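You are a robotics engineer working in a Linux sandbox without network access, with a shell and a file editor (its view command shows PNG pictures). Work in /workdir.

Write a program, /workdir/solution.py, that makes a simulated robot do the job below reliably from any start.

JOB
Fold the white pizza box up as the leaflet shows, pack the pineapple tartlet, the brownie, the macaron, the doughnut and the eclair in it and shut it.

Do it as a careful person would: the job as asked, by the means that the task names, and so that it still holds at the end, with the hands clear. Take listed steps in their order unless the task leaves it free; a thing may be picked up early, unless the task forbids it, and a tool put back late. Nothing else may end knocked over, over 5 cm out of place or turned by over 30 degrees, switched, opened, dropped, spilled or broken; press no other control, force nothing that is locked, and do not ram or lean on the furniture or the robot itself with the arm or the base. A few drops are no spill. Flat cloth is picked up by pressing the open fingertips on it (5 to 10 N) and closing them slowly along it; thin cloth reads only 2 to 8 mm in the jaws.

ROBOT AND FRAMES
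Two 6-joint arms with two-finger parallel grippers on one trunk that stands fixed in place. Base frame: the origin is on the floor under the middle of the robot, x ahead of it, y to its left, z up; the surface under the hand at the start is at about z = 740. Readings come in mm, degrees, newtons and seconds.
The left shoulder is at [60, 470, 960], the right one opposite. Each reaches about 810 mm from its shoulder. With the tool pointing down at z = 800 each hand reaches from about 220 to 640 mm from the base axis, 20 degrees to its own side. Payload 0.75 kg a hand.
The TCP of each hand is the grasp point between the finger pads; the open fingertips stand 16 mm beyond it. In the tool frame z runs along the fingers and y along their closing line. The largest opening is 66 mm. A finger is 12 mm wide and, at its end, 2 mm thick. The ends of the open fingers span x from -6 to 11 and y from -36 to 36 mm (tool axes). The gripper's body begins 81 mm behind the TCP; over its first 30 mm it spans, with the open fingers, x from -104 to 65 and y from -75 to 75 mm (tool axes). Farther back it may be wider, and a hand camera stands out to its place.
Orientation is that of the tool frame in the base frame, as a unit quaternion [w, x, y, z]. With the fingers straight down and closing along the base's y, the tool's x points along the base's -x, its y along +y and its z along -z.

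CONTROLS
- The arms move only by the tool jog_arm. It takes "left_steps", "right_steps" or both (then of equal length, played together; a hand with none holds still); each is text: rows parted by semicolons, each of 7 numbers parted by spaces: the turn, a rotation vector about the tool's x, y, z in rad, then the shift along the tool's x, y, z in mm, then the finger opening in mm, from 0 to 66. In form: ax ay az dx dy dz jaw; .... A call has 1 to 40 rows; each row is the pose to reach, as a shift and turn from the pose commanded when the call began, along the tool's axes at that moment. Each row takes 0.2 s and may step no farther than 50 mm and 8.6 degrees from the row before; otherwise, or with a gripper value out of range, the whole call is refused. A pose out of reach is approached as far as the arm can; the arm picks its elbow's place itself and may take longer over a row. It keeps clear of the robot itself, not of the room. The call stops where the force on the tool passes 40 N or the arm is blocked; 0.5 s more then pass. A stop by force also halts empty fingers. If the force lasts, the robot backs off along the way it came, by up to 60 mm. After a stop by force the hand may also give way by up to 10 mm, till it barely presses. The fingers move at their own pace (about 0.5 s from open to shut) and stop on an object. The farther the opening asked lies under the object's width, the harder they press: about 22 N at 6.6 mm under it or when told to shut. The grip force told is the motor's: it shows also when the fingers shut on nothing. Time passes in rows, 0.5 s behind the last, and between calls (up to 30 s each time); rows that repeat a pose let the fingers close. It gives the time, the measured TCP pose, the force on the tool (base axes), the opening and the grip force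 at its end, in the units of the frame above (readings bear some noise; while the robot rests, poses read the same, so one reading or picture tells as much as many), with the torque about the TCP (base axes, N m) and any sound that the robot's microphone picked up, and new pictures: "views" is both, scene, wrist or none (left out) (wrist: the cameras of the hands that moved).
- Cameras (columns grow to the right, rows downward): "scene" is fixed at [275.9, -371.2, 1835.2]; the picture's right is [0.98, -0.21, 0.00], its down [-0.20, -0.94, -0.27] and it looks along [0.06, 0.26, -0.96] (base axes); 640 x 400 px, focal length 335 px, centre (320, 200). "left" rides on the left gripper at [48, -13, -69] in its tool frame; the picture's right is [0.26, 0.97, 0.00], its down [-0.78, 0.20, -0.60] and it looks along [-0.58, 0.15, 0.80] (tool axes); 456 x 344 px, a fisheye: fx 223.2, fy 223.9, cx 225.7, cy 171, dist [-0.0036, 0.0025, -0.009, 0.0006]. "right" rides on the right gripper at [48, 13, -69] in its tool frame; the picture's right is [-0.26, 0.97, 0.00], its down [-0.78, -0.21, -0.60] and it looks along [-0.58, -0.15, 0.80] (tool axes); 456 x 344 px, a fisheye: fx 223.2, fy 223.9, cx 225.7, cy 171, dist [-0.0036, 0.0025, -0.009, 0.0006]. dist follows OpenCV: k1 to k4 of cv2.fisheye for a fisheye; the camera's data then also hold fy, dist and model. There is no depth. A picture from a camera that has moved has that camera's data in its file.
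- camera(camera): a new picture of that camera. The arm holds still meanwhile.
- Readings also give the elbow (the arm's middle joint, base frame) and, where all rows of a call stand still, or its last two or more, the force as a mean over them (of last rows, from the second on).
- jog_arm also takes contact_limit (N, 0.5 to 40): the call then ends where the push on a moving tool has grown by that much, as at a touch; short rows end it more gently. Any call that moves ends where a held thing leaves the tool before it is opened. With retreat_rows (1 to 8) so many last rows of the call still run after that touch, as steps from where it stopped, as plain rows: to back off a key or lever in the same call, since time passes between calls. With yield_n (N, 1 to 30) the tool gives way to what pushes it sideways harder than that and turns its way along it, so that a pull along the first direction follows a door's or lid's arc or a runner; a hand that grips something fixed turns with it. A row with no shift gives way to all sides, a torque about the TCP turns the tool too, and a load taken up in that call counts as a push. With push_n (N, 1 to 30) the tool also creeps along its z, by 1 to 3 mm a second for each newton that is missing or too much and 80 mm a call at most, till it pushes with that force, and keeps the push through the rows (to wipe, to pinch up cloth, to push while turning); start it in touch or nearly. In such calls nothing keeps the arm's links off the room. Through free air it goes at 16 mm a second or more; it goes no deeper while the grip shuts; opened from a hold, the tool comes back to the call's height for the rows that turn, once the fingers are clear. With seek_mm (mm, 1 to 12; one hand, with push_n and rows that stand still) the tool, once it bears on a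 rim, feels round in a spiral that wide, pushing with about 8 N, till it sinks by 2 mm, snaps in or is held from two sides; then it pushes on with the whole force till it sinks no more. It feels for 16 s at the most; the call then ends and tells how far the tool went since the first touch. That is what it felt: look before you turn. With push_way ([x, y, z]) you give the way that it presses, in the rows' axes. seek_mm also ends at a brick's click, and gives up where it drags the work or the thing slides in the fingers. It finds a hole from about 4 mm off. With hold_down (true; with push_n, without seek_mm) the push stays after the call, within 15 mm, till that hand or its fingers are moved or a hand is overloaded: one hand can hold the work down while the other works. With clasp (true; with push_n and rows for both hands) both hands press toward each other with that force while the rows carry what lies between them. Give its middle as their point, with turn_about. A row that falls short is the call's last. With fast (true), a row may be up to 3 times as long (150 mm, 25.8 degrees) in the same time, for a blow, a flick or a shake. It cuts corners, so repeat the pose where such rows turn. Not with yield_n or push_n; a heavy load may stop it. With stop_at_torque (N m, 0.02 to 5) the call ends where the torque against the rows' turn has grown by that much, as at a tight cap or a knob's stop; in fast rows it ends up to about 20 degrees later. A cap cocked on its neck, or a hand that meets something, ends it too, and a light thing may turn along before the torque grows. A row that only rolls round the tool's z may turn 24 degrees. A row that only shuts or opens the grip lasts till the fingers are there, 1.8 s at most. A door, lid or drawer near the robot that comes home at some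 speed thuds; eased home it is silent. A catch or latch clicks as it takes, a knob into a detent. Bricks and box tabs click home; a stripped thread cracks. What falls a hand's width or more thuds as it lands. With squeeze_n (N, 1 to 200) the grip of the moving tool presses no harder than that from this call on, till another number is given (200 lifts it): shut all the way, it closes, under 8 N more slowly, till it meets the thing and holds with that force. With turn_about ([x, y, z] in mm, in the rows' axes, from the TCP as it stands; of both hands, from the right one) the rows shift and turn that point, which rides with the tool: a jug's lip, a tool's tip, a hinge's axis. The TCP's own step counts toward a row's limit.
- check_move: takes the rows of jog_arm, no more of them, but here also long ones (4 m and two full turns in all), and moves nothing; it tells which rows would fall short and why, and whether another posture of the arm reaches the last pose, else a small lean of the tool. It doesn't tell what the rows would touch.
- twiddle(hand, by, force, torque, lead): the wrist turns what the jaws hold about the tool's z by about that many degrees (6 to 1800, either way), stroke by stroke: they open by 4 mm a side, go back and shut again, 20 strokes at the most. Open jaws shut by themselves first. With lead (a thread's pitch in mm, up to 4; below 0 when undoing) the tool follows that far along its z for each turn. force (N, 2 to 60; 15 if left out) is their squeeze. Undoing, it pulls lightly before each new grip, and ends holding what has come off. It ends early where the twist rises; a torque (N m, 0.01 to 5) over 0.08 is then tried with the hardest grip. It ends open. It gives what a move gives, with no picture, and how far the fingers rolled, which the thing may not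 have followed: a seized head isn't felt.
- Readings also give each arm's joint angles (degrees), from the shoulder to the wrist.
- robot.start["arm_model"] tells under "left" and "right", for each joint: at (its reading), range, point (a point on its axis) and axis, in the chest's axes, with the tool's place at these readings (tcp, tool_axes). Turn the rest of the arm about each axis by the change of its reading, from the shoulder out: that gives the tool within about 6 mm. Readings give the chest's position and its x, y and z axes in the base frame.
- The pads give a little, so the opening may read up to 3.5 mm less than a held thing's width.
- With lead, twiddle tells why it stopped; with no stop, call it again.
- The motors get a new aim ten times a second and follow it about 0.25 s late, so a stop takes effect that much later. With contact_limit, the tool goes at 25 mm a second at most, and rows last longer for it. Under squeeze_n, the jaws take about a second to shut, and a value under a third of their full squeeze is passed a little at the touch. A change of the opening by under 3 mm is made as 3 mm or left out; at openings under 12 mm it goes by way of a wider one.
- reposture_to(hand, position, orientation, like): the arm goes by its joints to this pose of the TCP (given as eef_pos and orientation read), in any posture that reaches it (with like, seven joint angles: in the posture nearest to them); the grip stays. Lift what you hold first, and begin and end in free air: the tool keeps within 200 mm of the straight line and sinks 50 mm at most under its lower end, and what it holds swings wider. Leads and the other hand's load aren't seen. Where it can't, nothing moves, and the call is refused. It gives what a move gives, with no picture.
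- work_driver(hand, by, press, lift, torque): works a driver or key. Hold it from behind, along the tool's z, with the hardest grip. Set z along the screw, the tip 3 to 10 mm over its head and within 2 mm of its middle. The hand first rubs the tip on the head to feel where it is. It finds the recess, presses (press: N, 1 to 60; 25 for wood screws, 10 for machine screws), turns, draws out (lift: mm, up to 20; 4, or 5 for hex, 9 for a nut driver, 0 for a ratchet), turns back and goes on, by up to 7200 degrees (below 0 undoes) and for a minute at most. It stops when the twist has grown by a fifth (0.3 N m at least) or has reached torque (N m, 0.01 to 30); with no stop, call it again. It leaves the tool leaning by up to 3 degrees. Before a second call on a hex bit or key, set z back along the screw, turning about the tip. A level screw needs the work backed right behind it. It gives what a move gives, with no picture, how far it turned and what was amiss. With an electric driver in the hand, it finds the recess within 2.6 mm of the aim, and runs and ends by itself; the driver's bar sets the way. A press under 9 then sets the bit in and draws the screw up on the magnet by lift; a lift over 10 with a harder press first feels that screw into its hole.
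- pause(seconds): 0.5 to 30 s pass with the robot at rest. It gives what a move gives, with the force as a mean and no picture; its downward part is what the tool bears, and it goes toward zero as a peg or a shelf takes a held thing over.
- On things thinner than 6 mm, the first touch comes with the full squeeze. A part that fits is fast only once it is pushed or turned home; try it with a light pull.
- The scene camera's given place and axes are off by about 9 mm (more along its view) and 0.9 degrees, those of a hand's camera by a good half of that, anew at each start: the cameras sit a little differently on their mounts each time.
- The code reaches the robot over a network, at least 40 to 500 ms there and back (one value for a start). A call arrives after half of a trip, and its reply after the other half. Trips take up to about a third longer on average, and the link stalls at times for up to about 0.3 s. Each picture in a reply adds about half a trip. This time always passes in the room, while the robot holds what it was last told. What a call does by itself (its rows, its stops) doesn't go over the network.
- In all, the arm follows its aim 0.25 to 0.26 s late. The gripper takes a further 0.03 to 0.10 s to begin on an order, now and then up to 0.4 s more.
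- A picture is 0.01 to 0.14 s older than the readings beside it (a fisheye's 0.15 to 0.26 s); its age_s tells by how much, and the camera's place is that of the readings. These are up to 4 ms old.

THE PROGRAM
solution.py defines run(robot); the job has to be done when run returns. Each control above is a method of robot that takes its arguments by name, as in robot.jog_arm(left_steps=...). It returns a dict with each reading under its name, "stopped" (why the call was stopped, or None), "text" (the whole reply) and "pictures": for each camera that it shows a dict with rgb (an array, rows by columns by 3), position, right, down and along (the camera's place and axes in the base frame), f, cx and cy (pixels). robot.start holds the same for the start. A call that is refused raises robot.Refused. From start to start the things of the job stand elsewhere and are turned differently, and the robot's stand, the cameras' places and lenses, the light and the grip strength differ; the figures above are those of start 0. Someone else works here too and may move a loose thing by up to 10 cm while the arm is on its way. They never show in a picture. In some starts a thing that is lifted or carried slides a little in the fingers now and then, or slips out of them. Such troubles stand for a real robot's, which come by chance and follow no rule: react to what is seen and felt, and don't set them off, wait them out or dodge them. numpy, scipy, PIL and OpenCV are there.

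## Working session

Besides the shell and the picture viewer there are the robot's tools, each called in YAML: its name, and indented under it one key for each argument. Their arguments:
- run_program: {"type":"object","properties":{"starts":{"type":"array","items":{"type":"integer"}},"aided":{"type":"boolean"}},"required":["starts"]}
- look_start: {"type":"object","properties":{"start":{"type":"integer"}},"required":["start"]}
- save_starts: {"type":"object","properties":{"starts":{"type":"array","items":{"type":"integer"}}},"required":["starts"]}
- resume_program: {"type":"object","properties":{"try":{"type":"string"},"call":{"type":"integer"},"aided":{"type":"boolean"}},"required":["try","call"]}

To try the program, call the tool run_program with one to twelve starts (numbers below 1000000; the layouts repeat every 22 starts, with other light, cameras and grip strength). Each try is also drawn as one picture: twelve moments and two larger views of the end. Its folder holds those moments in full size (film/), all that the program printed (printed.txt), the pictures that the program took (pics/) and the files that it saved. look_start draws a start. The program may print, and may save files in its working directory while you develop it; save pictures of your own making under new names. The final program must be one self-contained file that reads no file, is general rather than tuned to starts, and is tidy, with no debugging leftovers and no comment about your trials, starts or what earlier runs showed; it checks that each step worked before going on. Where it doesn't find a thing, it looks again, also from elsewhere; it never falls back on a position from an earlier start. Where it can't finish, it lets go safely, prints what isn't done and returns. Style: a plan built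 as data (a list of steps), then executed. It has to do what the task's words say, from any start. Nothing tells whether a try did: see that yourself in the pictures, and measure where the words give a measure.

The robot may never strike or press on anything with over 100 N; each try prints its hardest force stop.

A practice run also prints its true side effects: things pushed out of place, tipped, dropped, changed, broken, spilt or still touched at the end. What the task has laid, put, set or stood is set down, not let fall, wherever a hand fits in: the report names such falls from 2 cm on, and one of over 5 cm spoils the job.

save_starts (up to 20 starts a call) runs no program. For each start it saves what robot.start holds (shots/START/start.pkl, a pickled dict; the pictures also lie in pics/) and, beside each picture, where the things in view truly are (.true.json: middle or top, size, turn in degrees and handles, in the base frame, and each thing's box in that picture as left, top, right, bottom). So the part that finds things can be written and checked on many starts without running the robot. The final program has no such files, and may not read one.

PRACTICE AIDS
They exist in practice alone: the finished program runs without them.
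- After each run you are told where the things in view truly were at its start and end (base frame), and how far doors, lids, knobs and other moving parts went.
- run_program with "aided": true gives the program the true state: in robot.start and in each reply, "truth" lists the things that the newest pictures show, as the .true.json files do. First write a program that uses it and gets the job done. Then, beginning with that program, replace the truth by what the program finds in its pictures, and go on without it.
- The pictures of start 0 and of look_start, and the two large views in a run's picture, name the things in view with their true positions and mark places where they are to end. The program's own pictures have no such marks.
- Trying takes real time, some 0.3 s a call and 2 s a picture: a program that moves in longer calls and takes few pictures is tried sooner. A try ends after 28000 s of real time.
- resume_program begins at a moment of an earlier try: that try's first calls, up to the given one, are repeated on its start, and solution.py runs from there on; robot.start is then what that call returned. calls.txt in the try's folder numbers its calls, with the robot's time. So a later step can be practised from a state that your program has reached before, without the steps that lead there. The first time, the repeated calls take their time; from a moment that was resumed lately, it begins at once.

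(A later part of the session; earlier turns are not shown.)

```bash
cd /workdir && cat core/g_packing.py
```

```text
'## Finding the pastries'
class Pastry(namedtuple('Pastry','name length width height rounding symmetry spot level least layers')):
    """A pastry: its size, the turn that repeats its outline (0 if round), and its spot in the box.

    layers paint it from the rim inward: depth, redness, yellowness and lightness. level is the height at which
    these colours show, and least the likeness from which it counts as seen.
    """
TARTLET=Pastry('pineapple tartlet',49,49,25,24.5,0,(-40,-57),20,.52,((0,.22,.5,-.55),(4,.18,.72,-.3),(19,.5,.65,-.7)))
BROWNIE=Pastry('brownie',40,40,22,3,90,(-40,4),12,.68,((0,.26,.1,-1),(8,.27,.22,-.85)))
MACARON=Pastry('macaron',42,42,24,21,0,(-40,60),14,.58,((0,.44,-.17,0),))
DOUGHNUT=Pastry('doughnut',56,56,21,28,0,(40,-49),14,.45,((0,.01,.03,.28),(18,.04,.07,-.1),(22,.15,.22,-1.25)))
ECLAIR=Pastry('eclair',80,28,22,14,180,(42,40),12,.58,((0,.3,.38,-.6),(4,.34,.16,-1)))
PASTRIES=(TARTLET,BROWNIE,MACARON,DOUGHNUT,ECLAIR)
Stand=namedtuple('Stand','foot turn')
FOOT,GRAIN=TABLE+3.5,2.
def softened(colours): return cv2.GaussianBlur(np.float32(colours),(0,0),1.)*np.float32([3,1.6,1])
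def plan_view(picture):
    """Points at the pastries' middle height, and how much redder, yellower and lighter than its ground each looks.

    Also tells at which of them a pastry would be seen whole and from above.
    """
    (x,y,z),plane=picture.eye,FOOT+12; steep=.72*(z-plane)+30; reach=steep+55
    y,x=np.mgrid[max(y-reach,-200):min(y+reach,620):GRAIN,max(x-reach,185):min(x+reach,680):GRAIN]
    points=np.stack([x,y,np.full(x.shape,plane)],-1); pixels=picture.project(points)
    colours=np.log(sample(cv2.GaussianBlur(np.float32(picture.rgb),(0,0),.8),pixels)+6)@np.float32([[1,0,.33],[-1,1,.33],[0,-1,.33]])
    seen=((pixels>1)&(pixels<np.array(picture.rgb.shape[1::-1])-2)).all(-1); lit=seen&(sample(picture.clear,pixels)>1)
    inland=ndimage.binary_erosion(seen,iterations=18,border_value=1)
    colours-=np.median(colours[lit] if lit.any() else colours,0); black=~lit&(cv2.blur(colours[...,0],(3,3))<.1)
    fingers=ndimage.binary_propagation(ndimage.binary_erosion(black,iterations=5),mask=black)
    seen&=~ndimage.binary_dilation(fingers,iterations=2)
    ground=(cv2.medianBlur(np.uint8(np.clip(colours*lit[...,None]*[250,250,100]+128,0,255)),61)-128.)/[250,250,100]
    whole=inland&(cv2.blur(np.float32(seen),(23,23))>.85)&(length((points-picture.eye)[...,:2])<steep)&(x>235)
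    return points,softened(np.clip(colours-ground,-1.35,[1,1.2,.35])*seen[...,None]),whole
def portrait(pastry,turn):
    """What plan_view should give for a pastry, and which cells count."""
    y,x=np.mgrid[-52:53:GRAIN,-52:53:GRAIN]
    corner=np.abs(np.dstack([x,y])@rz(turn)[:2,:2])-np.array([pastry.length,pastry.width])/2+pastry.rounding
    inset=pastry.rounding-length(np.maximum(corner,0))-np.minimum(corner.max(2),0); look=np.zeros((*x.shape,3))
    for depth,*colour in pastry.layers: look+=np.clip((inset-depth)/2+1,0,1)[...,None]*(colour-look)
    return softened(look),np.float32(np.clip(inset/4+(1.3 if pastry is DOUGHNUT else 2.6),0,1))
def sightings(picture,plan,pastry):
    """The likenesses (1 is perfect, 0 bare ground) and stands at which the plan view looks like the pastry."""
    (points,colours,whole),turns,scores=plan,np.arange(0,pastry.symmetry or 1,7.5),[]
    for turn in turns:
        look,counts=portrait(pastry,turn)
        overlap=sum(cv2.filter2D(colours[...,k],-1,look[...,k]*counts) for k in range(3))
        scores.append((2*overlap-cv2.filter2D(np.square(colours).sum(2),-1,counts))/(np.square(look).sum(2)*counts).sum())
    scores=np.array(scores); best=scores.max(0)
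    for row,column in np.argwhere(whole&(best>.2)&(best==ndimage.maximum_filter(best,15))):
        near=np.s_[max(0,row-4):row+5,max(0,column-4):column+5]; weights=np.maximum(scores[:,near[0],near[1]]-best[row,column]+.05,0)
        point=picture.ground(picture.project(np.average(points[near],(0,1),weights.sum(0))),FOOT+pastry.level)
        turn=turns[scores[:,row,column].argmax()]; turn+=np.average(wrapped(turns-turn,pastry.symmetry or 1),weights=weights.sum((1,2)))
        yield best[row,column],Stand(point-pastry.level*UP,turn)
class Stock:
    """Where the pastries stand. Those in the box are kept in its frame, so that they move with it."""
    def __init__(s,rig): s.rig,s.loose,s.packed,s.searches=rig,{},{},0
    @property
    def stands(s):
        return {**s.loose,**{pastry:Stand(s.rig.at(*foot),turn+s.rig.world.pose[2]) for pastry,(foot,turn) in s.packed.items()}}
    def forget(s,pastry): s.loose.pop(pastry,None); s.packed.pop(pastry,None)
    def note(s,pastry,stand):
        s.forget(pastry); foot=s.rig.local(stand.foot)
        if np.abs(foot[:2]).max()<106-pastry.width/2: s.packed[pastry]=Stand(foot,stand.turn-s.rig.world.pose[2])
        else: s.loose[pastry]=stand
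    def glance(s):
        """Notes the pastries that the left camera sees, and tells which these are. Expected ones need less likeness."""
        picture=s.rig.world.view(s.rig.shot('left')); plan,known,options,seen=plan_view(picture),s.stands,[],{}
        for pastry in PASTRIES:
            for likeness,stand in sightings(picture,plan,pastry):
                expected=pastry in known and length(stand.foot-known[pastry].foot)<16
                if likeness+.2*expected>pastry.least and (expected or pastry not in s.packed): options.append((likeness+.1*expected,pastry,stand))
        for _,pastry,stand in sorted(options,key=lambda option:-option[0]):
            if pastry not in seen and all(length(stand.foot-other)>32 for other in seen.values()):
                seen[pastry]=stand.foot; s.note(pastry,stand)
        return seen
    def confirm(s,pastry,within):
        """Tells whether the pastry is seen where it was; forgets where it was if it is not seen at all."""
        before,now=s.stands[pastry].foot,s.glance().get(pastry)
        if now is None: s.forget(pastry)
        return now is not None and length(now-before)<within
TRAY_VIEWS=[Way((410,y,1000),aimed(-90,0),WIDEST,rest=2) for y in (390,290,190)]
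OTHER_VIEWS=[Way((x,y,940),aimed(0,0),WIDEST,rest=2) for x,y in ((340,230),(440,200),(540,230),(540,400),(440,430),(340,400))]
def box_view(rig): return rig.way((0,20,240),aimed(-90,0),WIDEST,rest=2)
def find_pastries(rig,*pastries):
    """Looks from one place after the other until it knows where the pastries stand. Each search begins elsewhere."""
    def missing(): return [pastry.name for pastry in pastries if pastry not in rig.stock.stands]
    first=rig.stock.searches%len(TRAY_VIEWS); rig.stock.searches+=bool(missing())
    for view in (*TRAY_VIEWS[first:],*TRAY_VIEWS[:first],box_view(rig),*OTHER_VIEWS):
        if missing(): rig.release(rig.left); rig.left.travel(view); rig.stock.glance()
    if missing(): raise Trouble('not to be seen: '+', '.join(missing()))
'## Packing'
CARRY_TILT,GRIP_HEIGHT,OVER_PASTRIES,OVER_RIM=12.,8.,37.,63.
LEAFLET=np.vstack([block((590,900),(-100,500),(TABLE,)),block((780,900),(-100,500),(TABLE+265,))])
PLATFORM=block((-100,170),(-610,610),(790,833))
FURNITURE=[Placed(Solid(corners,15.),np.eye(3),np.zeros(3)) for corners in (LEAFLET,PLATFORM)]
def pastry_solid(pastry,stand):
    ring=[(1,1),(1,-1),(-1,1),(-1,-1)] if pastry.symmetry else [(cos(a),sin(a)) for a in range(0,360,30)]
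    corners=[(a*pastry.length/2,b*pastry.width/2,z) for a,b in ring for z in (0,pastry.height)]
    return Placed(Solid(np.array(corners)),rz(stand.turn),stand.foot)
def obstacles(rig,pastry):
    """The other pastries and the panels of the box."""
    others=[pastry_solid(*pair) for pair in rig.stock.stands.items() if pair[0] is not pastry]
    return others+box_solids(rig.world.pose,rig.world.angles)[1:]
def grasp(rig,pastry):
    """The waypoint for taking a pastry that keeps the hand farthest from everything else."""
    arm,stand,around,options=rig.left,rig.stock.stands[pastry],obstacles(rig,pastry),[]
    for heading in stand.turn+np.arange(0,360,pastry.symmetry or 15):
        way=arm.eased(Way(stand.foot+UP*GRIP_HEIGHT,aimed(heading,CARRY_TILT),min(WIDEST,pastry.width+18))); q=arm.joints(way)
        if q is not None and arm.joints(arm.eased(way.up(70))) is not None:
            room=gap(finger_solids(way),around,12)+arm.clearance(way,FURNITURE,24)
            strain=abs(wrapped(heading-rig.world.pose[2]+90))/30+max(0,abs(q[5])-140)/3+max(0,q[4]-110)/2
            options.append((room-strain,way))
    if not options: rig.stock.forget(pastry); raise Trouble(f'the {pastry.name} is out of reach')
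    return max(options,key=lambda option:option[0])[1]
def pick_up(rig,pastry,wary):
    """Checks the pastry's place from above and, if wary, again from close by. Grips it gently, and tells if it has."""
    arm,stock=rig.left,rig.stock; arm.travel(grasp(rig,pastry).up(70,rest=2))
    if not stock.confirm(pastry,25): return False
    take=grasp(rig,pastry); arm.go(take.up(28,rest=2)); miss=(arm.here.at-arm.way.at)*[1,1,0]
    if not wary or (stock.confirm(pastry,16) and abs((stock.stands[pastry].foot-take.at)@take.R[:,1])<9):
        arm.go(take.plus(-.7*miss,speed=40,rest=1)); arm.go(arm.way.but(jaw=pastry.width,pinch=SHUT,rest=6),squeeze_n=4)
        if pastry.width-15<arm.width<pastry.width+6: return True
        arm.go(arm.way.but(jaw=WIDEST,pinch=0,rest=2),squeeze_n=200)
    arm.go(arm.way.up(50))
    return False
def free_spot(rig,pastry):
    """The pastry's spot in the box or, if something lies there, the nearest one with room for it and the fingers."""
    def room(spot):
        way=rig.way((*spot,CARD+GRIP_HEIGHT),aimed(-90,CARRY_TILT),pastry.width+9)
        return gap([pastry_solid(pastry,Stand(rig.at(*spot,CARD),rig.world.pose[2]+90)),*finger_solids(way)],around,5)
    around=obstacles(rig,pastry); spots=[pastry.spot]+[(u,v) for u in range(-60,61,12) for v in range(-72,73,12)]
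    spots.sort(key=lambda spot:length(np.subtract(spot,pastry.spot)))
    return next((spot for spot in spots if room(spot)>=5),None) or max(spots,key=room)
def put_in(rig,pastry):
    """Carries the pastry low, lifts it over the front wall, sets it down and looks whether it lies there."""
    def holding(v,z,**more): return rig.way((u,v,z+height),aimed(-90,CARRY_TILT),pastry.width,pinch=SHUT,**{'speed':150,**more})
    arm,stock,reach=rig.left,rig.stock,pastry.length/2+8
    height=arm.here.at[2]-FOOT; stock.forget(pastry); u,v=free_spot(rig,pastry)
    if rig.local(arm.way.at)[1]>HALF_DEPTH+reach+30:
        arm.go(arm.way.up(OVER_PASTRIES-3,speed=80),holding(HALF_DEPTH+reach+25,OVER_PASTRIES),slips=0)
        rig.world.loosen(2,.6); rig.world.find([rig.shot('right')]); rising=holding(HALF_DEPTH+reach,OVER_RIM)
    else: rising=arm.way.up(OVER_RIM,speed=80)
    arm.go(rising,holding(max(v,98-reach),OVER_RIM),holding(v,OVER_PASTRIES-3),holding(v,CARD-1.5,speed=50,rest=1),slips=0)
    clear=arm.way.but(jaw=min(WIDEST,pastry.width+9),pinch=0,rest=2)
    arm.go(clear,clear.up(35,speed=100),clear.up(70,jaw=WIDEST,speed=120,rest=2),squeeze_n=200)
    stock.note(pastry,Stand(rig.at(u,v,CARD),rig.world.pose[2]+90)); stock.confirm(pastry,16)
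def pack(rig,pastry):
    """Takes a pastry from wherever it stands into the box."""
    bring_to(rig,PACKING_PLACE); rig.park(rig.right); rig.release(rig.left)
    for wary in (True,True,False,True,False):
        find_pastries(rig,pastry)
        if pastry in rig.stock.packed: return
        if pick_up(rig,pastry,wary): return put_in(rig,pastry)
    raise Trouble(f'the {pastry.name} is not to be gripped')
def look_over(rig):
    """Makes sure that all the pastries lie in the box, looking closely at any that does not show from high up."""
    rig.left.travel(box_view(rig)); rig.look(*HANDS); seen=rig.stock.glance()
    for pastry in PASTRIES:
        if pastry not in seen:
            rig.left.travel(Way(rig.stock.stands[pastry].foot+UP*85,rig.axes@aimed(-90,CARRY_TILT),WIDEST,rest=2)); rig.stock.confirm(pastry,16)
```

```bash
cd /workdir && ls && wc -l core/*.py && cat core/g_packing.py
```

```text
build.py
build.sh
core
dev.py
dry.py
ed.py
hooks.py
inject.py
keep_core_079
keep_solution_079.py
lab.py
lg.py
pics
plab.py
runs
shots
sk.sh
solution.py
src
start0
stk.sh
v
   76 core/a_geometry.py
   82 core/b_box.py
  214 core/c_vision.py
  110 core/d_world.py
  193 core/e_motion.py
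  303 core/f_folding.py
  160 core/g_packing.py
   65 core/h_plan.py
 1203 total
'## Finding the pastries'
class Pastry(namedtuple('Pastry','name length width height rounding symmetry spot level least layers')):
    """A pastry: its size, the turn that repeats its outline (0 if round), and its spot in the box.

    layers paint it from the rim inward: depth, redness, yellowness and lightness. level is the height at which
    these colours show, and least the likeness from which it counts as seen.
    """
TARTLET=Pastry('pineapple tartlet',49,49,25,24.5,0,(-40,-57),20,.52,((0,.22,.5,-.55),(4,.18,.72,-.3),(19,.5,.65,-.7)))
BROWNIE=Pastry('brownie',40,40,22,3,90,(-40,4),12,.68,((0,.26,.1,-1),(8,.27,.22,-.85)))
MACARON=Pastry('macaron',42,42,24,21,0,(-40,60),14,.58,((0,.44,-.17,0),))
DOUGHNUT=Pastry('doughnut',56,56,21,28,0,(40,-49),14,.45,((0,.01,.03,.28),(18,.04,.07,-.1),(22,.15,.22,-1.25)))
ECLAIR=Pastry('eclair',80,28,22,14,180,(42,40),12,.58,((0,.3,.38,-.6),(4,.34,.16,-1)))
PASTRIES=(TARTLET,BROWNIE,MACARON,DOUGHNUT,ECLAIR)
Stand=namedtuple('Stand','foot turn')
FOOT,GRAIN=TABLE+3.5,2.
def softened(colours): return cv2.GaussianBlur(np.float32(colours),(0,0),1.)*np.float32([3,1.6,1])
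def plan_view(picture):
    """Points at the pastries' middle height, and how much redder, yellower and lighter than its ground each looks.

    Also tells at which of them a pastry would be seen whole and from above.
    """
    (x,y,z),plane=picture.eye,FOOT+12; steep=.72*(z-plane)+30; reach=steep+55
    y,x=np.mgrid[max(y-reach,-200):min(y+reach,620):GRAIN,max(x-reach,185):min(x+reach,680):GRAIN]
    points=np.stack([x,y,np.full(x.shape,plane)],-1); pixels=picture.project(points)
    colours=np.log(sample(cv2.GaussianBlur(np.float32(picture.rgb),(0,0),.8),pixels)+6)@np.float32([[1,0,.33],[-1,1,.33],[0,-1,.33]])
    seen=((pixels>1)&(pixels<np.array(picture.rgb.shape[1::-1])-2)).all(-1); lit=seen&(sample(picture.clear,pixels)>1)
    inland=ndimage.binary_erosion(seen,iterations=18,border_value=1)
    colours-=np.median(colours[lit] if lit.any() else colours,0); black=~lit&(cv2.blur(colours[...,0],(3,3))<.1)
    fingers=ndimage.binary_propagation(ndimage.binary_erosion(black,iterations=5),mask=black)
    seen&=~ndimage.binary_dilation(fingers,iterations=2)
    ground=(cv2.medianBlur(np.uint8(np.clip(colours*lit[...,None]*[250,250,100]+128,0,255)),61)-128.)/[250,250,100]
    whole=inland&(cv2.blur(np.float32(seen),(23,23))>.85)&(length((points-picture.eye)[...,:2])<steep)&(x>235)
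    return points,softened(np.clip(colours-ground,-1.35,[1,1.2,.35])*seen[...,None]),whole
def portrait(pastry,turn):
    """What plan_view should give for a pastry, and which cells count."""
    y,x=np.mgrid[-52:53:GRAIN,-52:53:GRAIN]
    corner=np.abs(np.dstack([x,y])@rz(turn)[:2,:2])-np.array([pastry.length,pastry.width])/2+pastry.rounding
    inset=pastry.rounding-length(np.maximum(corner,0))-np.minimum(corner.max(2),0); look=np.zeros((*x.shape,3))
    for depth,*colour in pastry.layers: look+=np.clip((inset-depth)/2+1,0,1)[...,None]*(colour-look)
    return softened(look),np.float32(np.clip(inset/4+(1.3 if pastry is DOUGHNUT else 2.6),0,1))
def sightings(picture,plan,pastry):
    """The likenesses (1 is perfect, 0 bare ground) and stands at which the plan view looks like the pastry."""
    (points,colours,whole),turns,scores=plan,np.arange(0,pastry.symmetry or 1,7.5),[]
    for turn in turns:
        look,counts=portrait(pastry,turn)
        overlap=sum(cv2.filter2D(colours[...,k],-1,look[...,k]*counts) for k in range(3))
        scores.append((2*overlap-cv2.filter2D(np.square(colours).sum(2),-1,counts))/(np.square(look).sum(2)*counts).sum())
    scores=np.array(scores); best=scores.max(0)
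    for row,column in np.argwhere(whole&(best>.2)&(best==ndimage.maximum_filter(best,15))):
        near=np.s_[max(0,row-4):row+5,max(0,column-4):column+5]; weights=np.maximum(scores[:,near[0],near[1]]-best[row,column]+.05,0)
        point=picture.ground(picture.project(np.average(points[near],(0,1),weights.sum(0))),FOOT+pastry.level)
        turn=turns[scores[:,row,column].argmax()]; turn+=np.average(wrapped(turns-turn,pastry.symmetry or 1),weights=weights.sum((1,2)))
        yield best[row,column],Stand(point-pastry.level*UP,turn)
class Stock:
    """Where the pastries stand. Those in the box are kept in its frame, so that they move with it."""
    def __init__(s,rig): s.rig,s.loose,s.packed,s.searches=rig,{},{},0
    @property
    def stands(s):
        return {**s.loose,**{pastry:Stand(s.rig.at(*foot),turn+s.rig.world.pose[2]) for pastry,(foot,turn) in s.packed.items()}}
    def forget(s,pastry): s.loose.pop(pastry,None); s.packed.pop(pastry,None)
    def note(s,pastry,stand):
        s.forget(pastry); foot=s.rig.local(stand.foot)
        if np.abs(foot[:2]).max()<106-pastry.width/2: s.packed[pastry]=Stand(foot,stand.turn-s.rig.world.pose[2])
        else: s.loose[pastry]=stand
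    def glance(s):
        """Notes the pastries that the left camera sees, and tells which these are. Expected ones need less likeness."""
        picture=s.rig.world.view(s.rig.shot('left')); plan,known,options,seen=plan_view(picture),s.stands,[],{}
        for pastry in PASTRIES:
            for likeness,stand in sightings(picture,plan,pastry):
                expected=pastry in known and length(stand.foot-known[pastry].foot)<16
                if likeness+.2*expected>pastry.least and (expected or pastry not in s.packed): options.append((likeness+.1*expected,pastry,stand))
        for _,pastry,stand in sorted(options,key=lambda option:-option[0]):
            if pastry not in seen and all(length(stand.foot-other)>32 for other in seen.values()):
                seen[pastry]=stand.foot; s.note(pastry,stand)
        return seen
    def confirm(s,pastry,within):
        """Tells whether the pastry is seen where it was; forgets where it was if it is not seen at all."""
        before,now=s.stands[pastry].foot,s.glance().get(pastry)
        if now is None: s.forget(pastry)
        return now is not None and length(now-before)<within
TRAY_VIEWS=[Way((410,y,1000),aimed(-90,0),WIDEST,rest=2) for y in (390,290,190)]
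OTHER_VIEWS=[Way((x,y,940),aimed(0,0),WIDEST,rest=2) for x,y in ((340,230),(440,200),(540,230),(540,400),(440,430),(340,400))]
def box_view(rig): return rig.way((0,20,240),aimed(-90,0),WIDEST,rest=2)
def find_pastries(rig,*pastries):
    """Looks from one place after the other until it knows where the pastries stand. Each search begins elsewhere."""
    def missing(): return [pastry.name for pastry in pastries if pastry not in rig.stock.stands]
    first=rig.stock.searches%len(TRAY_VIEWS); rig.stock.searches+=bool(missing())
    for view in (*TRAY_VIEWS[first:],*TRAY_VIEWS[:first],box_view(rig),*OTHER_VIEWS):
        if missing(): rig.release(rig.left); rig.left.travel(view); rig.stock.glance()
    if missing(): raise Trouble('not to be seen: '+', '.join(missing()))
'## Packing'
CARRY_TILT,GRIP_HEIGHT,OVER_PASTRIES,OVER_RIM=12.,8.,37.,63.
LEAFLET=np.vstack([block((590,900),(-100,500),(TABLE,)),block((780,900),(-100,500),(TABLE+265,))])
PLATFORM=block((-100,170),(-610,610),(790,833))
FURNITURE=[Placed(Solid(corners,15.),np.eye(3),np.zeros(3)) for corners in (LEAFLET,PLATFORM)]
def pastry_solid(pastry,stand):
    ring=[(1,1),(1,-1),(-1,1),(-1,-1)] if pastry.symmetry else [(cos(a),sin(a)) for a in range(0,360,30)]
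    corners=[(a*pastry.length/2,b*pastry.width/2,z) for a,b in ring for z in (0,pastry.height)]
    return Placed(Solid(np.array(corners)),rz(stand.turn),stand.foot)
def obstacles(rig,pastry):
    """The other pastries and the panels of the box."""
    others=[pastry_solid(*pair) for pair in rig.stock.stands.items() if pair[0] is not pastry]
    return others+box_solids(rig.world.pose,rig.world.angles)[1:]
def grasp(rig,pastry):
    """The waypoint for taking a pastry that keeps the hand farthest from everything else."""
    arm,stand,around,options=rig.left,rig.stock.stands[pastry],obstacles(rig,pastry),[]
    for heading in stand.turn+np.arange(0,360,pastry.symmetry or 15):
        way=arm.eased(Way(stand.foot+UP*GRIP_HEIGHT,aimed(heading,CARRY_TILT),min(WIDEST,pastry.width+18))); q=arm.joints(way)
        if q is not None and arm.joints(arm.eased(way.up(70))) is not None:
            room=gap(finger_solids(way),around,12)+arm.clearance(way,FURNITURE,24)
            strain=abs(wrapped(heading-rig.world.pose[2]+90))/30+max(0,abs(q[5])-140)/3+max(0,q[4]-110)/2
            options.append((room-strain,way))
    if not options: rig.stock.forget(pastry); raise Trouble(f'the {pastry.name} is out of reach')
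    return max(options,key=lambda option:option[0])[1]
def pick_up(rig,pastry,wary):
    """Checks the pastry's place from above and, if wary, again from close by. Grips it gently, and tells if it has."""
    arm,stock=rig.left,rig.stock; arm.travel(grasp(rig,pastry).up(70,rest=2))
    if not stock.confirm(pastry,25): return False
    take=grasp(rig,pastry); arm.go(take.up(28,rest=2)); miss=(arm.here.at-arm.way.at)*[1,1,0]
    if not wary or (stock.confirm(pastry,16) and abs((stock.stands[pastry].foot-take.at)@take.R[:,1])<9):
        arm.go(take.plus(-.7*miss,speed=40,rest=1)); arm.go(arm.way.but(jaw=pastry.width,pinch=SHUT,rest=6),squeeze_n=4)
        if pastry.width-15<arm.width<pastry.width+6: return True
        arm.go(arm.way.but(jaw=WIDEST,pinch=0,rest=2),squeeze_n=200)
    arm.go(arm.way.up(50))
    return False
def free_spot(rig,pastry):
    """The pastry's spot in the box or, if something lies there, the nearest one with room for it and the fingers."""
    def room(spot):
        way=rig.way((*spot,CARD+GRIP_HEIGHT),aimed(-90,CARRY_TILT),pastry.width+9)
        return gap([pastry_solid(pastry,Stand(rig.at(*spot,CARD),rig.world.pose[2]+90)),*finger_solids(way)],around,5)
    around=obstacles(rig,pastry); spots=[pastry.spot]+[(u,v) for u in range(-60,61,12) for v in range(-72,73,12)]
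    spots.sort(key=lambda spot:length(np.subtract(spot,pastry.spot)))
    return next((spot for spot in spots if room(spot)>=5),None) or max(spots,key=room)
def put_in(rig,pastry):
    """Carries the pastry low, lifts it over the front wall, sets it down and looks whether it lies there."""
    def holding(v,z,**more): return rig.way((u,v,z+height),aimed(-90,CARRY_TILT),pastry.width,pinch=SHUT,**{'speed':150,**more})
    arm,stock,reach=rig.left,rig.stock,pastry.length/2+8
    height=arm.here.at[2]-FOOT; stock.forget(pastry); u,v=free_spot(rig,pastry)
    if rig.local(arm.way.at)[1]>HALF_DEPTH+reach+30:
        arm.go(arm.way.up(OVER_PASTRIES-3,speed=80),holding(HALF_DEPTH+reach+25,OVER_PASTRIES),slips=0)
        rig.world.loosen(2,.6); rig.world.find([rig.shot('right')]); rising=holding(HALF_DEPTH+reach,OVER_RIM)
    else: rising=arm.way.up(OVER_RIM,speed=80)
    arm.go(rising,holding(max(v,98-reach),OVER_RIM),holding(v,OVER_PASTRIES-3),holding(v,CARD-1.5,speed=50,rest=1),slips=0)
    clear=arm.way.but(jaw=min(WIDEST,pastry.width+9),pinch=0,rest=2)
    arm.go(clear,clear.up(35,speed=100),clear.up(70,jaw=WIDEST,speed=120,rest=2),squeeze_n=200)
    stock.note(pastry,Stand(rig.at(u,v,CARD),rig.world.pose[2]+90)); stock.confirm(pastry,16)
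def pack(rig,pastry):
    """Takes a pastry from wherever it stands into the box."""
    bring_to(rig,PACKING_PLACE); rig.park(rig.right); rig.release(rig.left)
    for wary in (True,True,False,True,False):
        find_pastries(rig,pastry)
        if pastry in rig.stock.packed: return
        if pick_up(rig,pastry,wary): return put_in(rig,pastry)
    raise Trouble(f'the {pastry.name} is not to be gripped')
def look_over(rig):
    """Makes sure that all the pastries lie in the box, looking closely at any that does not show from high up."""
    rig.left.travel(box_view(rig)); rig.look(*HANDS); seen=rig.stock.glance()
    for pastry in PASTRIES:
        if pastry not in seen:
            rig.left.travel(Way(rig.stock.stands[pastry].foot+UP*85,rig.axes@aimed(-90,CARRY_TILT),WIDEST,rest=2)); rig.stock.confirm(pastry,16)
```

```bash
cd /workdir && cat lab.py && cat ed.py && cat build.py && ls runs/083_start46 | head -80 && cat /tmp/g2.py; cat /tmp/g3.py; cat /tmp/g4.py
```

```text
"""Offline helpers on top of the core modules."""
import sys,json,pickle,glob,os,time
os.environ.setdefault('OMP_NUM_THREADS','1'); os.environ.setdefault('OPENBLAS_NUM_THREADS','1')
from PIL import Image
for _f in sorted(glob.glob('/workdir/core/*.py')): exec(compile(open(_f).read(),_f,'exec'),globals())
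np.set_printoptions(precision=1,suppress=True,linewidth=170)
def start(i): return pickle.load(open(f'/workdir/shots/{i%22}/start.pkl','rb'))
def truth(i):
    return {t['name'].replace('white pizza ',''):t for c in ['scene','left','right'] for t in json.load(open(f'/workdir/shots/{i%22}/pics/000_{c}.true.json'))['things']}
def true_pose(i): t=truth(i)['box']; return np.array([*t['centre'][:2],t['yaw']%360-180])
def sheet(ims,cols,out='/workdir/v/a.png',scale=1.0):
    ims=[cv2.resize(i,None,fx=scale,fy=scale,interpolation=cv2.INTER_CUBIC if scale>1 else cv2.INTER_AREA) if scale!=1 else i for i in ims]
    h=max(i.shape[0] for i in ims); w=max(i.shape[1] for i in ims)
    W=np.zeros((h*((len(ims)+cols-1)//cols),w*cols,3),np.uint8)
    for k,i in enumerate(ims): W[h*(k//cols):h*(k//cols)+i.shape[0],w*(k%cols):w*(k%cols)+i.shape[1]]=i
    Image.fromarray(W).save(out)
def rundir(n,s='*'): return glob.glob(f'/workdir/runs/{int(n):03d}_start{s}')[0]
def png(path): return np.array(Image.open(path).convert('RGB'))
def label(im,text): im=im.copy(); cv2.putText(im,text,(4,16),0,.55,(255,255,0),2); return im
def draw(picture,pose,angles,col=(255,0,0),im=None,scale=1):
    im=cv2.resize(picture.rgb,None,fx=scale,fy=scale,interpolation=cv2.INTER_CUBIC) if im is None else im
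    for o in outlines(pose,angles):
        for a,b in zip(o,np.roll(o,-1,0)):
            P=np.linspace(a,b,max(2,int(length(a-b)/4))); P=P[(P-picture.eye)@picture.R[:,2]>5]
            for x,y in (picture.project(P)+.5)*scale-.5:
                if 0<=x<im.shape[1]-1 and 0<=y<im.shape[0]-1: im[int(round(y)),int(round(x))]=col
    return im
def sub(p,*pairs):
    p=p if '/' in p or p.endswith('.py') else __import__('glob').glob(f'/workdir/core/{p}_*.py')[0]; t=open(p).read()
    for a,b in pairs:
        assert t.count(a)>=1,a; t=t.replace(a,b)
    open(p,'w').write(t)
def between(p,first,last,new):
    p=p if '/' in p or p.endswith('.py') else __import__('glob').glob(f'/workdir/core/{p}_*.py')[0]; t=open(p).read(); a=t.index(first); b=t.index(last,a) if last else len(t)
    open(p,'w').write(t[:a]+new+t[b:])
"""python build.py [MODE(dev|fix[+p]) [resume=060_start3:57] [stop=WORDS] [fails=N]] : core/*.py -> solution.py, formatted; dev appends the logging hooks."""
import ast,sys,glob,io,tokenize,re
WIDTH=120
class Selfish(ast.NodeTransformer):
    def visit_ClassDef(s,node):
        for f in node.body:
            if isinstance(f,ast.FunctionDef) and f.args.args and f.args.args[0].arg=='s':
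                for n in ast.walk(f):
                    if isinstance(n,ast.Name) and n.id=='s': n.id='self'
                    if isinstance(n,ast.arg) and n.arg=='s': n.arg='self'
        return node
def tokens(text):
    return [t for t in tokenize.generate_tokens(io.StringIO(text).readline) if t.string.strip()]
def wrap(line):
    """Breaks one logical line inside its brackets, as shallowly as will do."""
    if len(line)<=WIDTH: return [line]
    indent=len(line)-len(line.lstrip()); text=line.strip()
    try: T=tokens(text+(' pass' if text.endswith(':') else ''))
    except Exception: return [line]
    T=[t for t in T if t.start[1]<len(text)]; breaks=[]; stack=[]; infor=[]; fs=0
    for i,t in enumerate(T):
        if t.type==tokenize.FSTRING_START: fs+=1
        if t.type==tokenize.FSTRING_END: fs-=1; continue
        if fs: continue
        if t.type==tokenize.OP and t.string in '([{': stack.append(t.end[1]); infor.append(False); breaks.append((t.end[1],len(stack),None,6,tuple(stack)))
        elif t.type==tokenize.OP and t.string in ')]}': stack.pop(); infor.pop()
        elif stack and t.string=='for': breaks.append((t.start[1],len(stack),stack[-1],0,tuple(stack))); infor[-1]=True
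        elif stack and t.string=='in': infor[-1]=False
        elif stack and t.string==',' and not infor[-1]: breaks.append((T[i+1].start[1],len(stack),stack[-1],1,tuple(stack)))
        elif stack and t.string in ('if','else','and','or'): breaks.append((t.start[1],len(stack),stack[-1],2,tuple(stack)))
        elif stack and t.string in '+-*@&|' and text[t.start[1]-1]==' ' and text[t.end[1]]==' ': breaks.append((t.start[1],len(stack),stack[-1],5,tuple(stack)))
    best={}
    def solve(start,col,cols):
        key=(start,col,tuple(sorted(cols.items())))
        if key in best: return best[key]
        if col+len(text)-start<=WIDTH: r=(0,[' '*col+text[start:]])
        else:
            r=(1e9,[' '*col+text[start:]])
            options=[b for b in breaks if start<b[0] and col+len(text[start:b[0]].rstrip())<=WIDTH]
            for pos,depth,opener,cost,st in sorted(options,key=lambda b:(b[1]*4+b[3],-b[0]))[:6]:
                c={o:cols[o] if o<=start else col+o-start for o in st}
                if opener is None: c[st[-1]]=max([indent]+[v for o,v in cols.items() if o in st])+4
                k,rest=solve(pos,c[st[-1]],c); k+=10+depth*4+cost+(WIDTH-col-pos+start)/200
                if k<r[0]: r=(k,[' '*col+text[start:pos].rstrip()]+rest)
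        best[key]=r; return r
    return solve(0,indent,{})[1]
def table(node):
    v=node.value; head=ast.unparse(node.targets[0])+' = '
    if isinstance(v,ast.Dict): items=[f'{ast.unparse(k)}: {ast.unparse(x)}' for k,x in zip(v.keys,v.values)]; b='{}'
    else: items=[ast.unparse(x) for x in v.elts]; b='[]'
    return [head+b[0]]+['    '+i+',' for i in items]+[b[1]]
def pretty(source):
    tree=Selfish().visit(ast.parse(source)); out=[]; was=None
    for i,node in enumerate(tree.body):
        kind='def' if isinstance(node,(ast.FunctionDef,ast.ClassDef)) else 'import' if isinstance(node,(ast.Import,ast.ImportFrom)) else 'line'
        if isinstance(node,ast.Expr) and isinstance(node.value,ast.Constant):
            if i==0: out+=['"""'+node.value.value+'"""']; continue
            kind='head'; lines=[('# ---- '+node.value.value[3:]+' ').ljust(WIDTH,'-')]
        else:
            lines=ast.unparse(node).split('\n')
            if isinstance(node,ast.Assign) and isinstance(node.value,(ast.List,ast.Dict)) and len(lines[0])>WIDTH: lines=table(node)
        if was=='head': out+=['']*(1+(kind=='def'))
        elif kind in ('def','head') or was=='def': out+=['','']
        elif lines[0]=='import cv2': out+=['']
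        doc=False; nested=None
        for l in lines:
            ind=len(l)-len(l.lstrip())
            if nested is not None and l.strip() and not doc and ind<=nested:
                if out[-1]: out+=['']
                nested=None
            if not doc and re.match(r' +def ',l) and (kind=='def' and (isinstance(node,ast.FunctionDef) or ind>4)): nested=ind
            plain=not doc and '"""' not in l
            if l.count('"""')==1: doc=not doc
            if plain:
                m=re.match(r'(\s*(?:return|[\w., *]+ =) )\((.*)\)$',l)
                if m and len(l)-2<=WIDTH:
                    try:
                        if isinstance(ast.parse(m[2],mode='eval').body,ast.Tuple) and not m[2].endswith(','): l=m[1]+m[2]
                    except SyntaxError: pass
                out+=wrap(l)
            else: out+=[l]
        was=kind
    text='\n'.join(out)+'\n'
    tree.body=[n for i,n in enumerate(tree.body) if i==0 or not (isinstance(n,ast.Expr) and isinstance(n.value,ast.Constant))]
    assert ast.dump(ast.parse(text))==ast.dump(tree)
    return text
def core(): return pretty('\n'.join(open(f).read() for f in sorted(glob.glob('/workdir/core/*.py'))))
if __name__=='__main__':
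    text=core(); print(text.count('\n'),'lines; long:',[i+1 for i,l in enumerate(text.split('\n')) if len(l)>WIDTH])
    if len(sys.argv)>1:
        o=dict(a.split('=') for a in sys.argv[2:])
        text+=f"\nCORE_LINES={text.count(chr(10))+1}\nMODE={sys.argv[1]!r}\nRESUME={o['resume'].split(':') if 'resume' in o else None!r}\nSTOP={o.get('stop')!r}\nMOST_FAILS={o.get('fails',6)}\n"+open('/workdir/hooks.py').read()
    open('/workdir/solution.py','w').write(text)
calls.txt
film
film.png
gl266.pkl
gl268.pkl
gl270.pkl
gl277.pkl
gl279.pkl
gl281.pkl
gl288.pkl
gl290.pkl
gl292.pkl
gl294.pkl
gl296.pkl
gl303.pkl
gl305.pkl
gl307.pkl
gl314.pkl
gl316.pkl
gl320.pkl
gl322.pkl
gl324.pkl
log.txt
pics
printed.txt
see101.pkl
see104.pkl
see107.pkl
see109.pkl
see11.pkl
see115.pkl
see119.pkl
see133.pkl
see14.pkl
see140.pkl
see146.pkl
see149.pkl
see152.pkl
see158.pkl
see166.pkl
see170.pkl
see173.pkl
see179.pkl
see18.pkl
see185.pkl
see188.pkl
see190.pkl
see196.pkl
see202.pkl
see208.pkl
see211.pkl
see216.pkl
see222.pkl
see225.pkl
see228.pkl
see23.pkl
see234.pkl
see237.pkl
see243.pkl
see246.pkl
see249.pkl
see257.pkl
see263.pkl
see27.pkl
see274.pkl
see285.pkl
see30.pkl
see300.pkl
see311.pkl
see319.pkl
see327.pkl
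see344.pkl
see36.pkl
see42.pkl
see50.pkl
see52.pkl
see58.pkl
see64.pkl
see75.pkl
see77.pkl
import sys; sys.path.insert(0,'/workdir')
from lab import *
src=open('/workdir/core/g_packing.py').read(); k,t=sys.argv[1].split(',')
a=src.index('def sightings'); b=src.index('class Stock'); exec(src[a:b].replace('row-4):row+5',f'row-{k}):row+{k}+1').replace('column-4):column+5',f'column-{k}):column+{k}+1').replace('+.05,0)',f'+{t},0)'))
res=[]
for f in sorted(glob.glob('/workdir/runs/078_start*/gl*.pkl')+glob.glob('/workdir/runs/066_start*/gl*.pkl')):
    d=pickle.load(open(f,'rb')); p=Picture(d['raw']).placed(d['eye'],d['R']); plan=plan_view(p)
    res.append(dict(f=f,eye=p.eye,known=d['known'],things=d['things'],gauge=d['gauge'],where=d['where'],s={pa.name:[(float(l),s.foot,s.turn) for l,s in sightings(p,plan,pa)] for pa in PASTRIES}))
pickle.dump(res,open(sys.argv[2],'wb'))
import sys; sys.path.insert(0,'/workdir')
from lab import *
for fn in sys.argv[1:]:
    res=pickle.load(open(fn,'rb')); wrong=[]; missed=[]; low={}; nseen=0
    for r in res:
        known={k:v[0] for k,v in r['known'].items()}; opts=[]; seen={}
        packed={k for k,v in known.items() if v[1]<120}
        for pa in PASTRIES:
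            for l,foot,turn in r['s'][pa.name]:
                e=pa.name in known and length(foot-known[pa.name])<16
                if l+.2*e>pa.least and (e or pa.name not in packed): opts.append((l+.1*e,pa.name,foot,l))
        for _,n,foot,l in sorted(opts,key=lambda o:-o[0]):
            if n not in seen and all(length(foot-o[0])>32 for o in seen.values()): seen[n]=(foot,l)
        tag=r['f'].split('runs/')[1][:-4]; nseen+=len(seen)
        for n,(foot,l) in seen.items():
            T=np.array(r['things'][n]['centre'][:2])+r['gauge'][:2] if n in r['things'] else known[n][:2] if n in known else None
            if T is None or length(foot[:2]-T)>10: wrong.append((tag,n[:3],round(l,2),None if T is None else round(length(foot[:2]-T))))
        if r['eye'][2]<925 and known:
            n=min(known,key=lambda k:abs(length(known[k][:2]-r['eye'][:2])-65)+1000*(k not in r['things']))
            close=[k for k in known if length(known[k][:2]-r['eye'][:2])<95]
            if close and not any(k in seen for k in close): missed.append((tag,[k[:3] for k in close]))
    print(fn,len(res),'seen',nseen,'\n wrong',wrong,'\n missed',missed)
import sys; sys.path.insert(0,'/workdir')
from lab import *
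import collections
BY={p.name:p for p in PASTRIES}
for nm in sys.argv[1:]:
    R=pickle.load(open(f'/tmp/g{nm}.pkl','rb')); E=collections.defaultdict(list); Tn=collections.defaultdict(list)
    for r in R:
        for n,t in r['things'].items():
            if n in r['s']:
                T=np.array(t['centre'][:2])+r['gauge'][:2]
                for l,f,turn in r['s'][n]:
                    if length(f[:2]-T)<16 and l>.4:
                        d=T-r['eye'][:2]; slope=length(d)/(r['eye'][2]-755); e=f[:2]-T; E[n[:3],min(int(slope*5),4)].append((e@unit(d),np.cross(unit(d),e)))
                        if BY[n].symmetry: Tn[n[:3]].append(wrapped(turn-t['yaw']-90,BY[n].symmetry))
    print(nm,{k:(round(np.std(v),1),round(np.abs(v).max(),1)) for k,v in Tn.items()})
    for n in ('pin','bro','mac','dou','ecl'): print('  ',n,' '.join(f'{np.mean(E[n,k],0)[0]:.1f}±{np.std(E[n,k],0)[0]:.1f}/{np.abs(E[n,k]).max(0)[0]:.0f}/{np.abs(E[n,k]).max(0)[1]:.0f}' if E[n,k] else '-' for k in range(5)))
```

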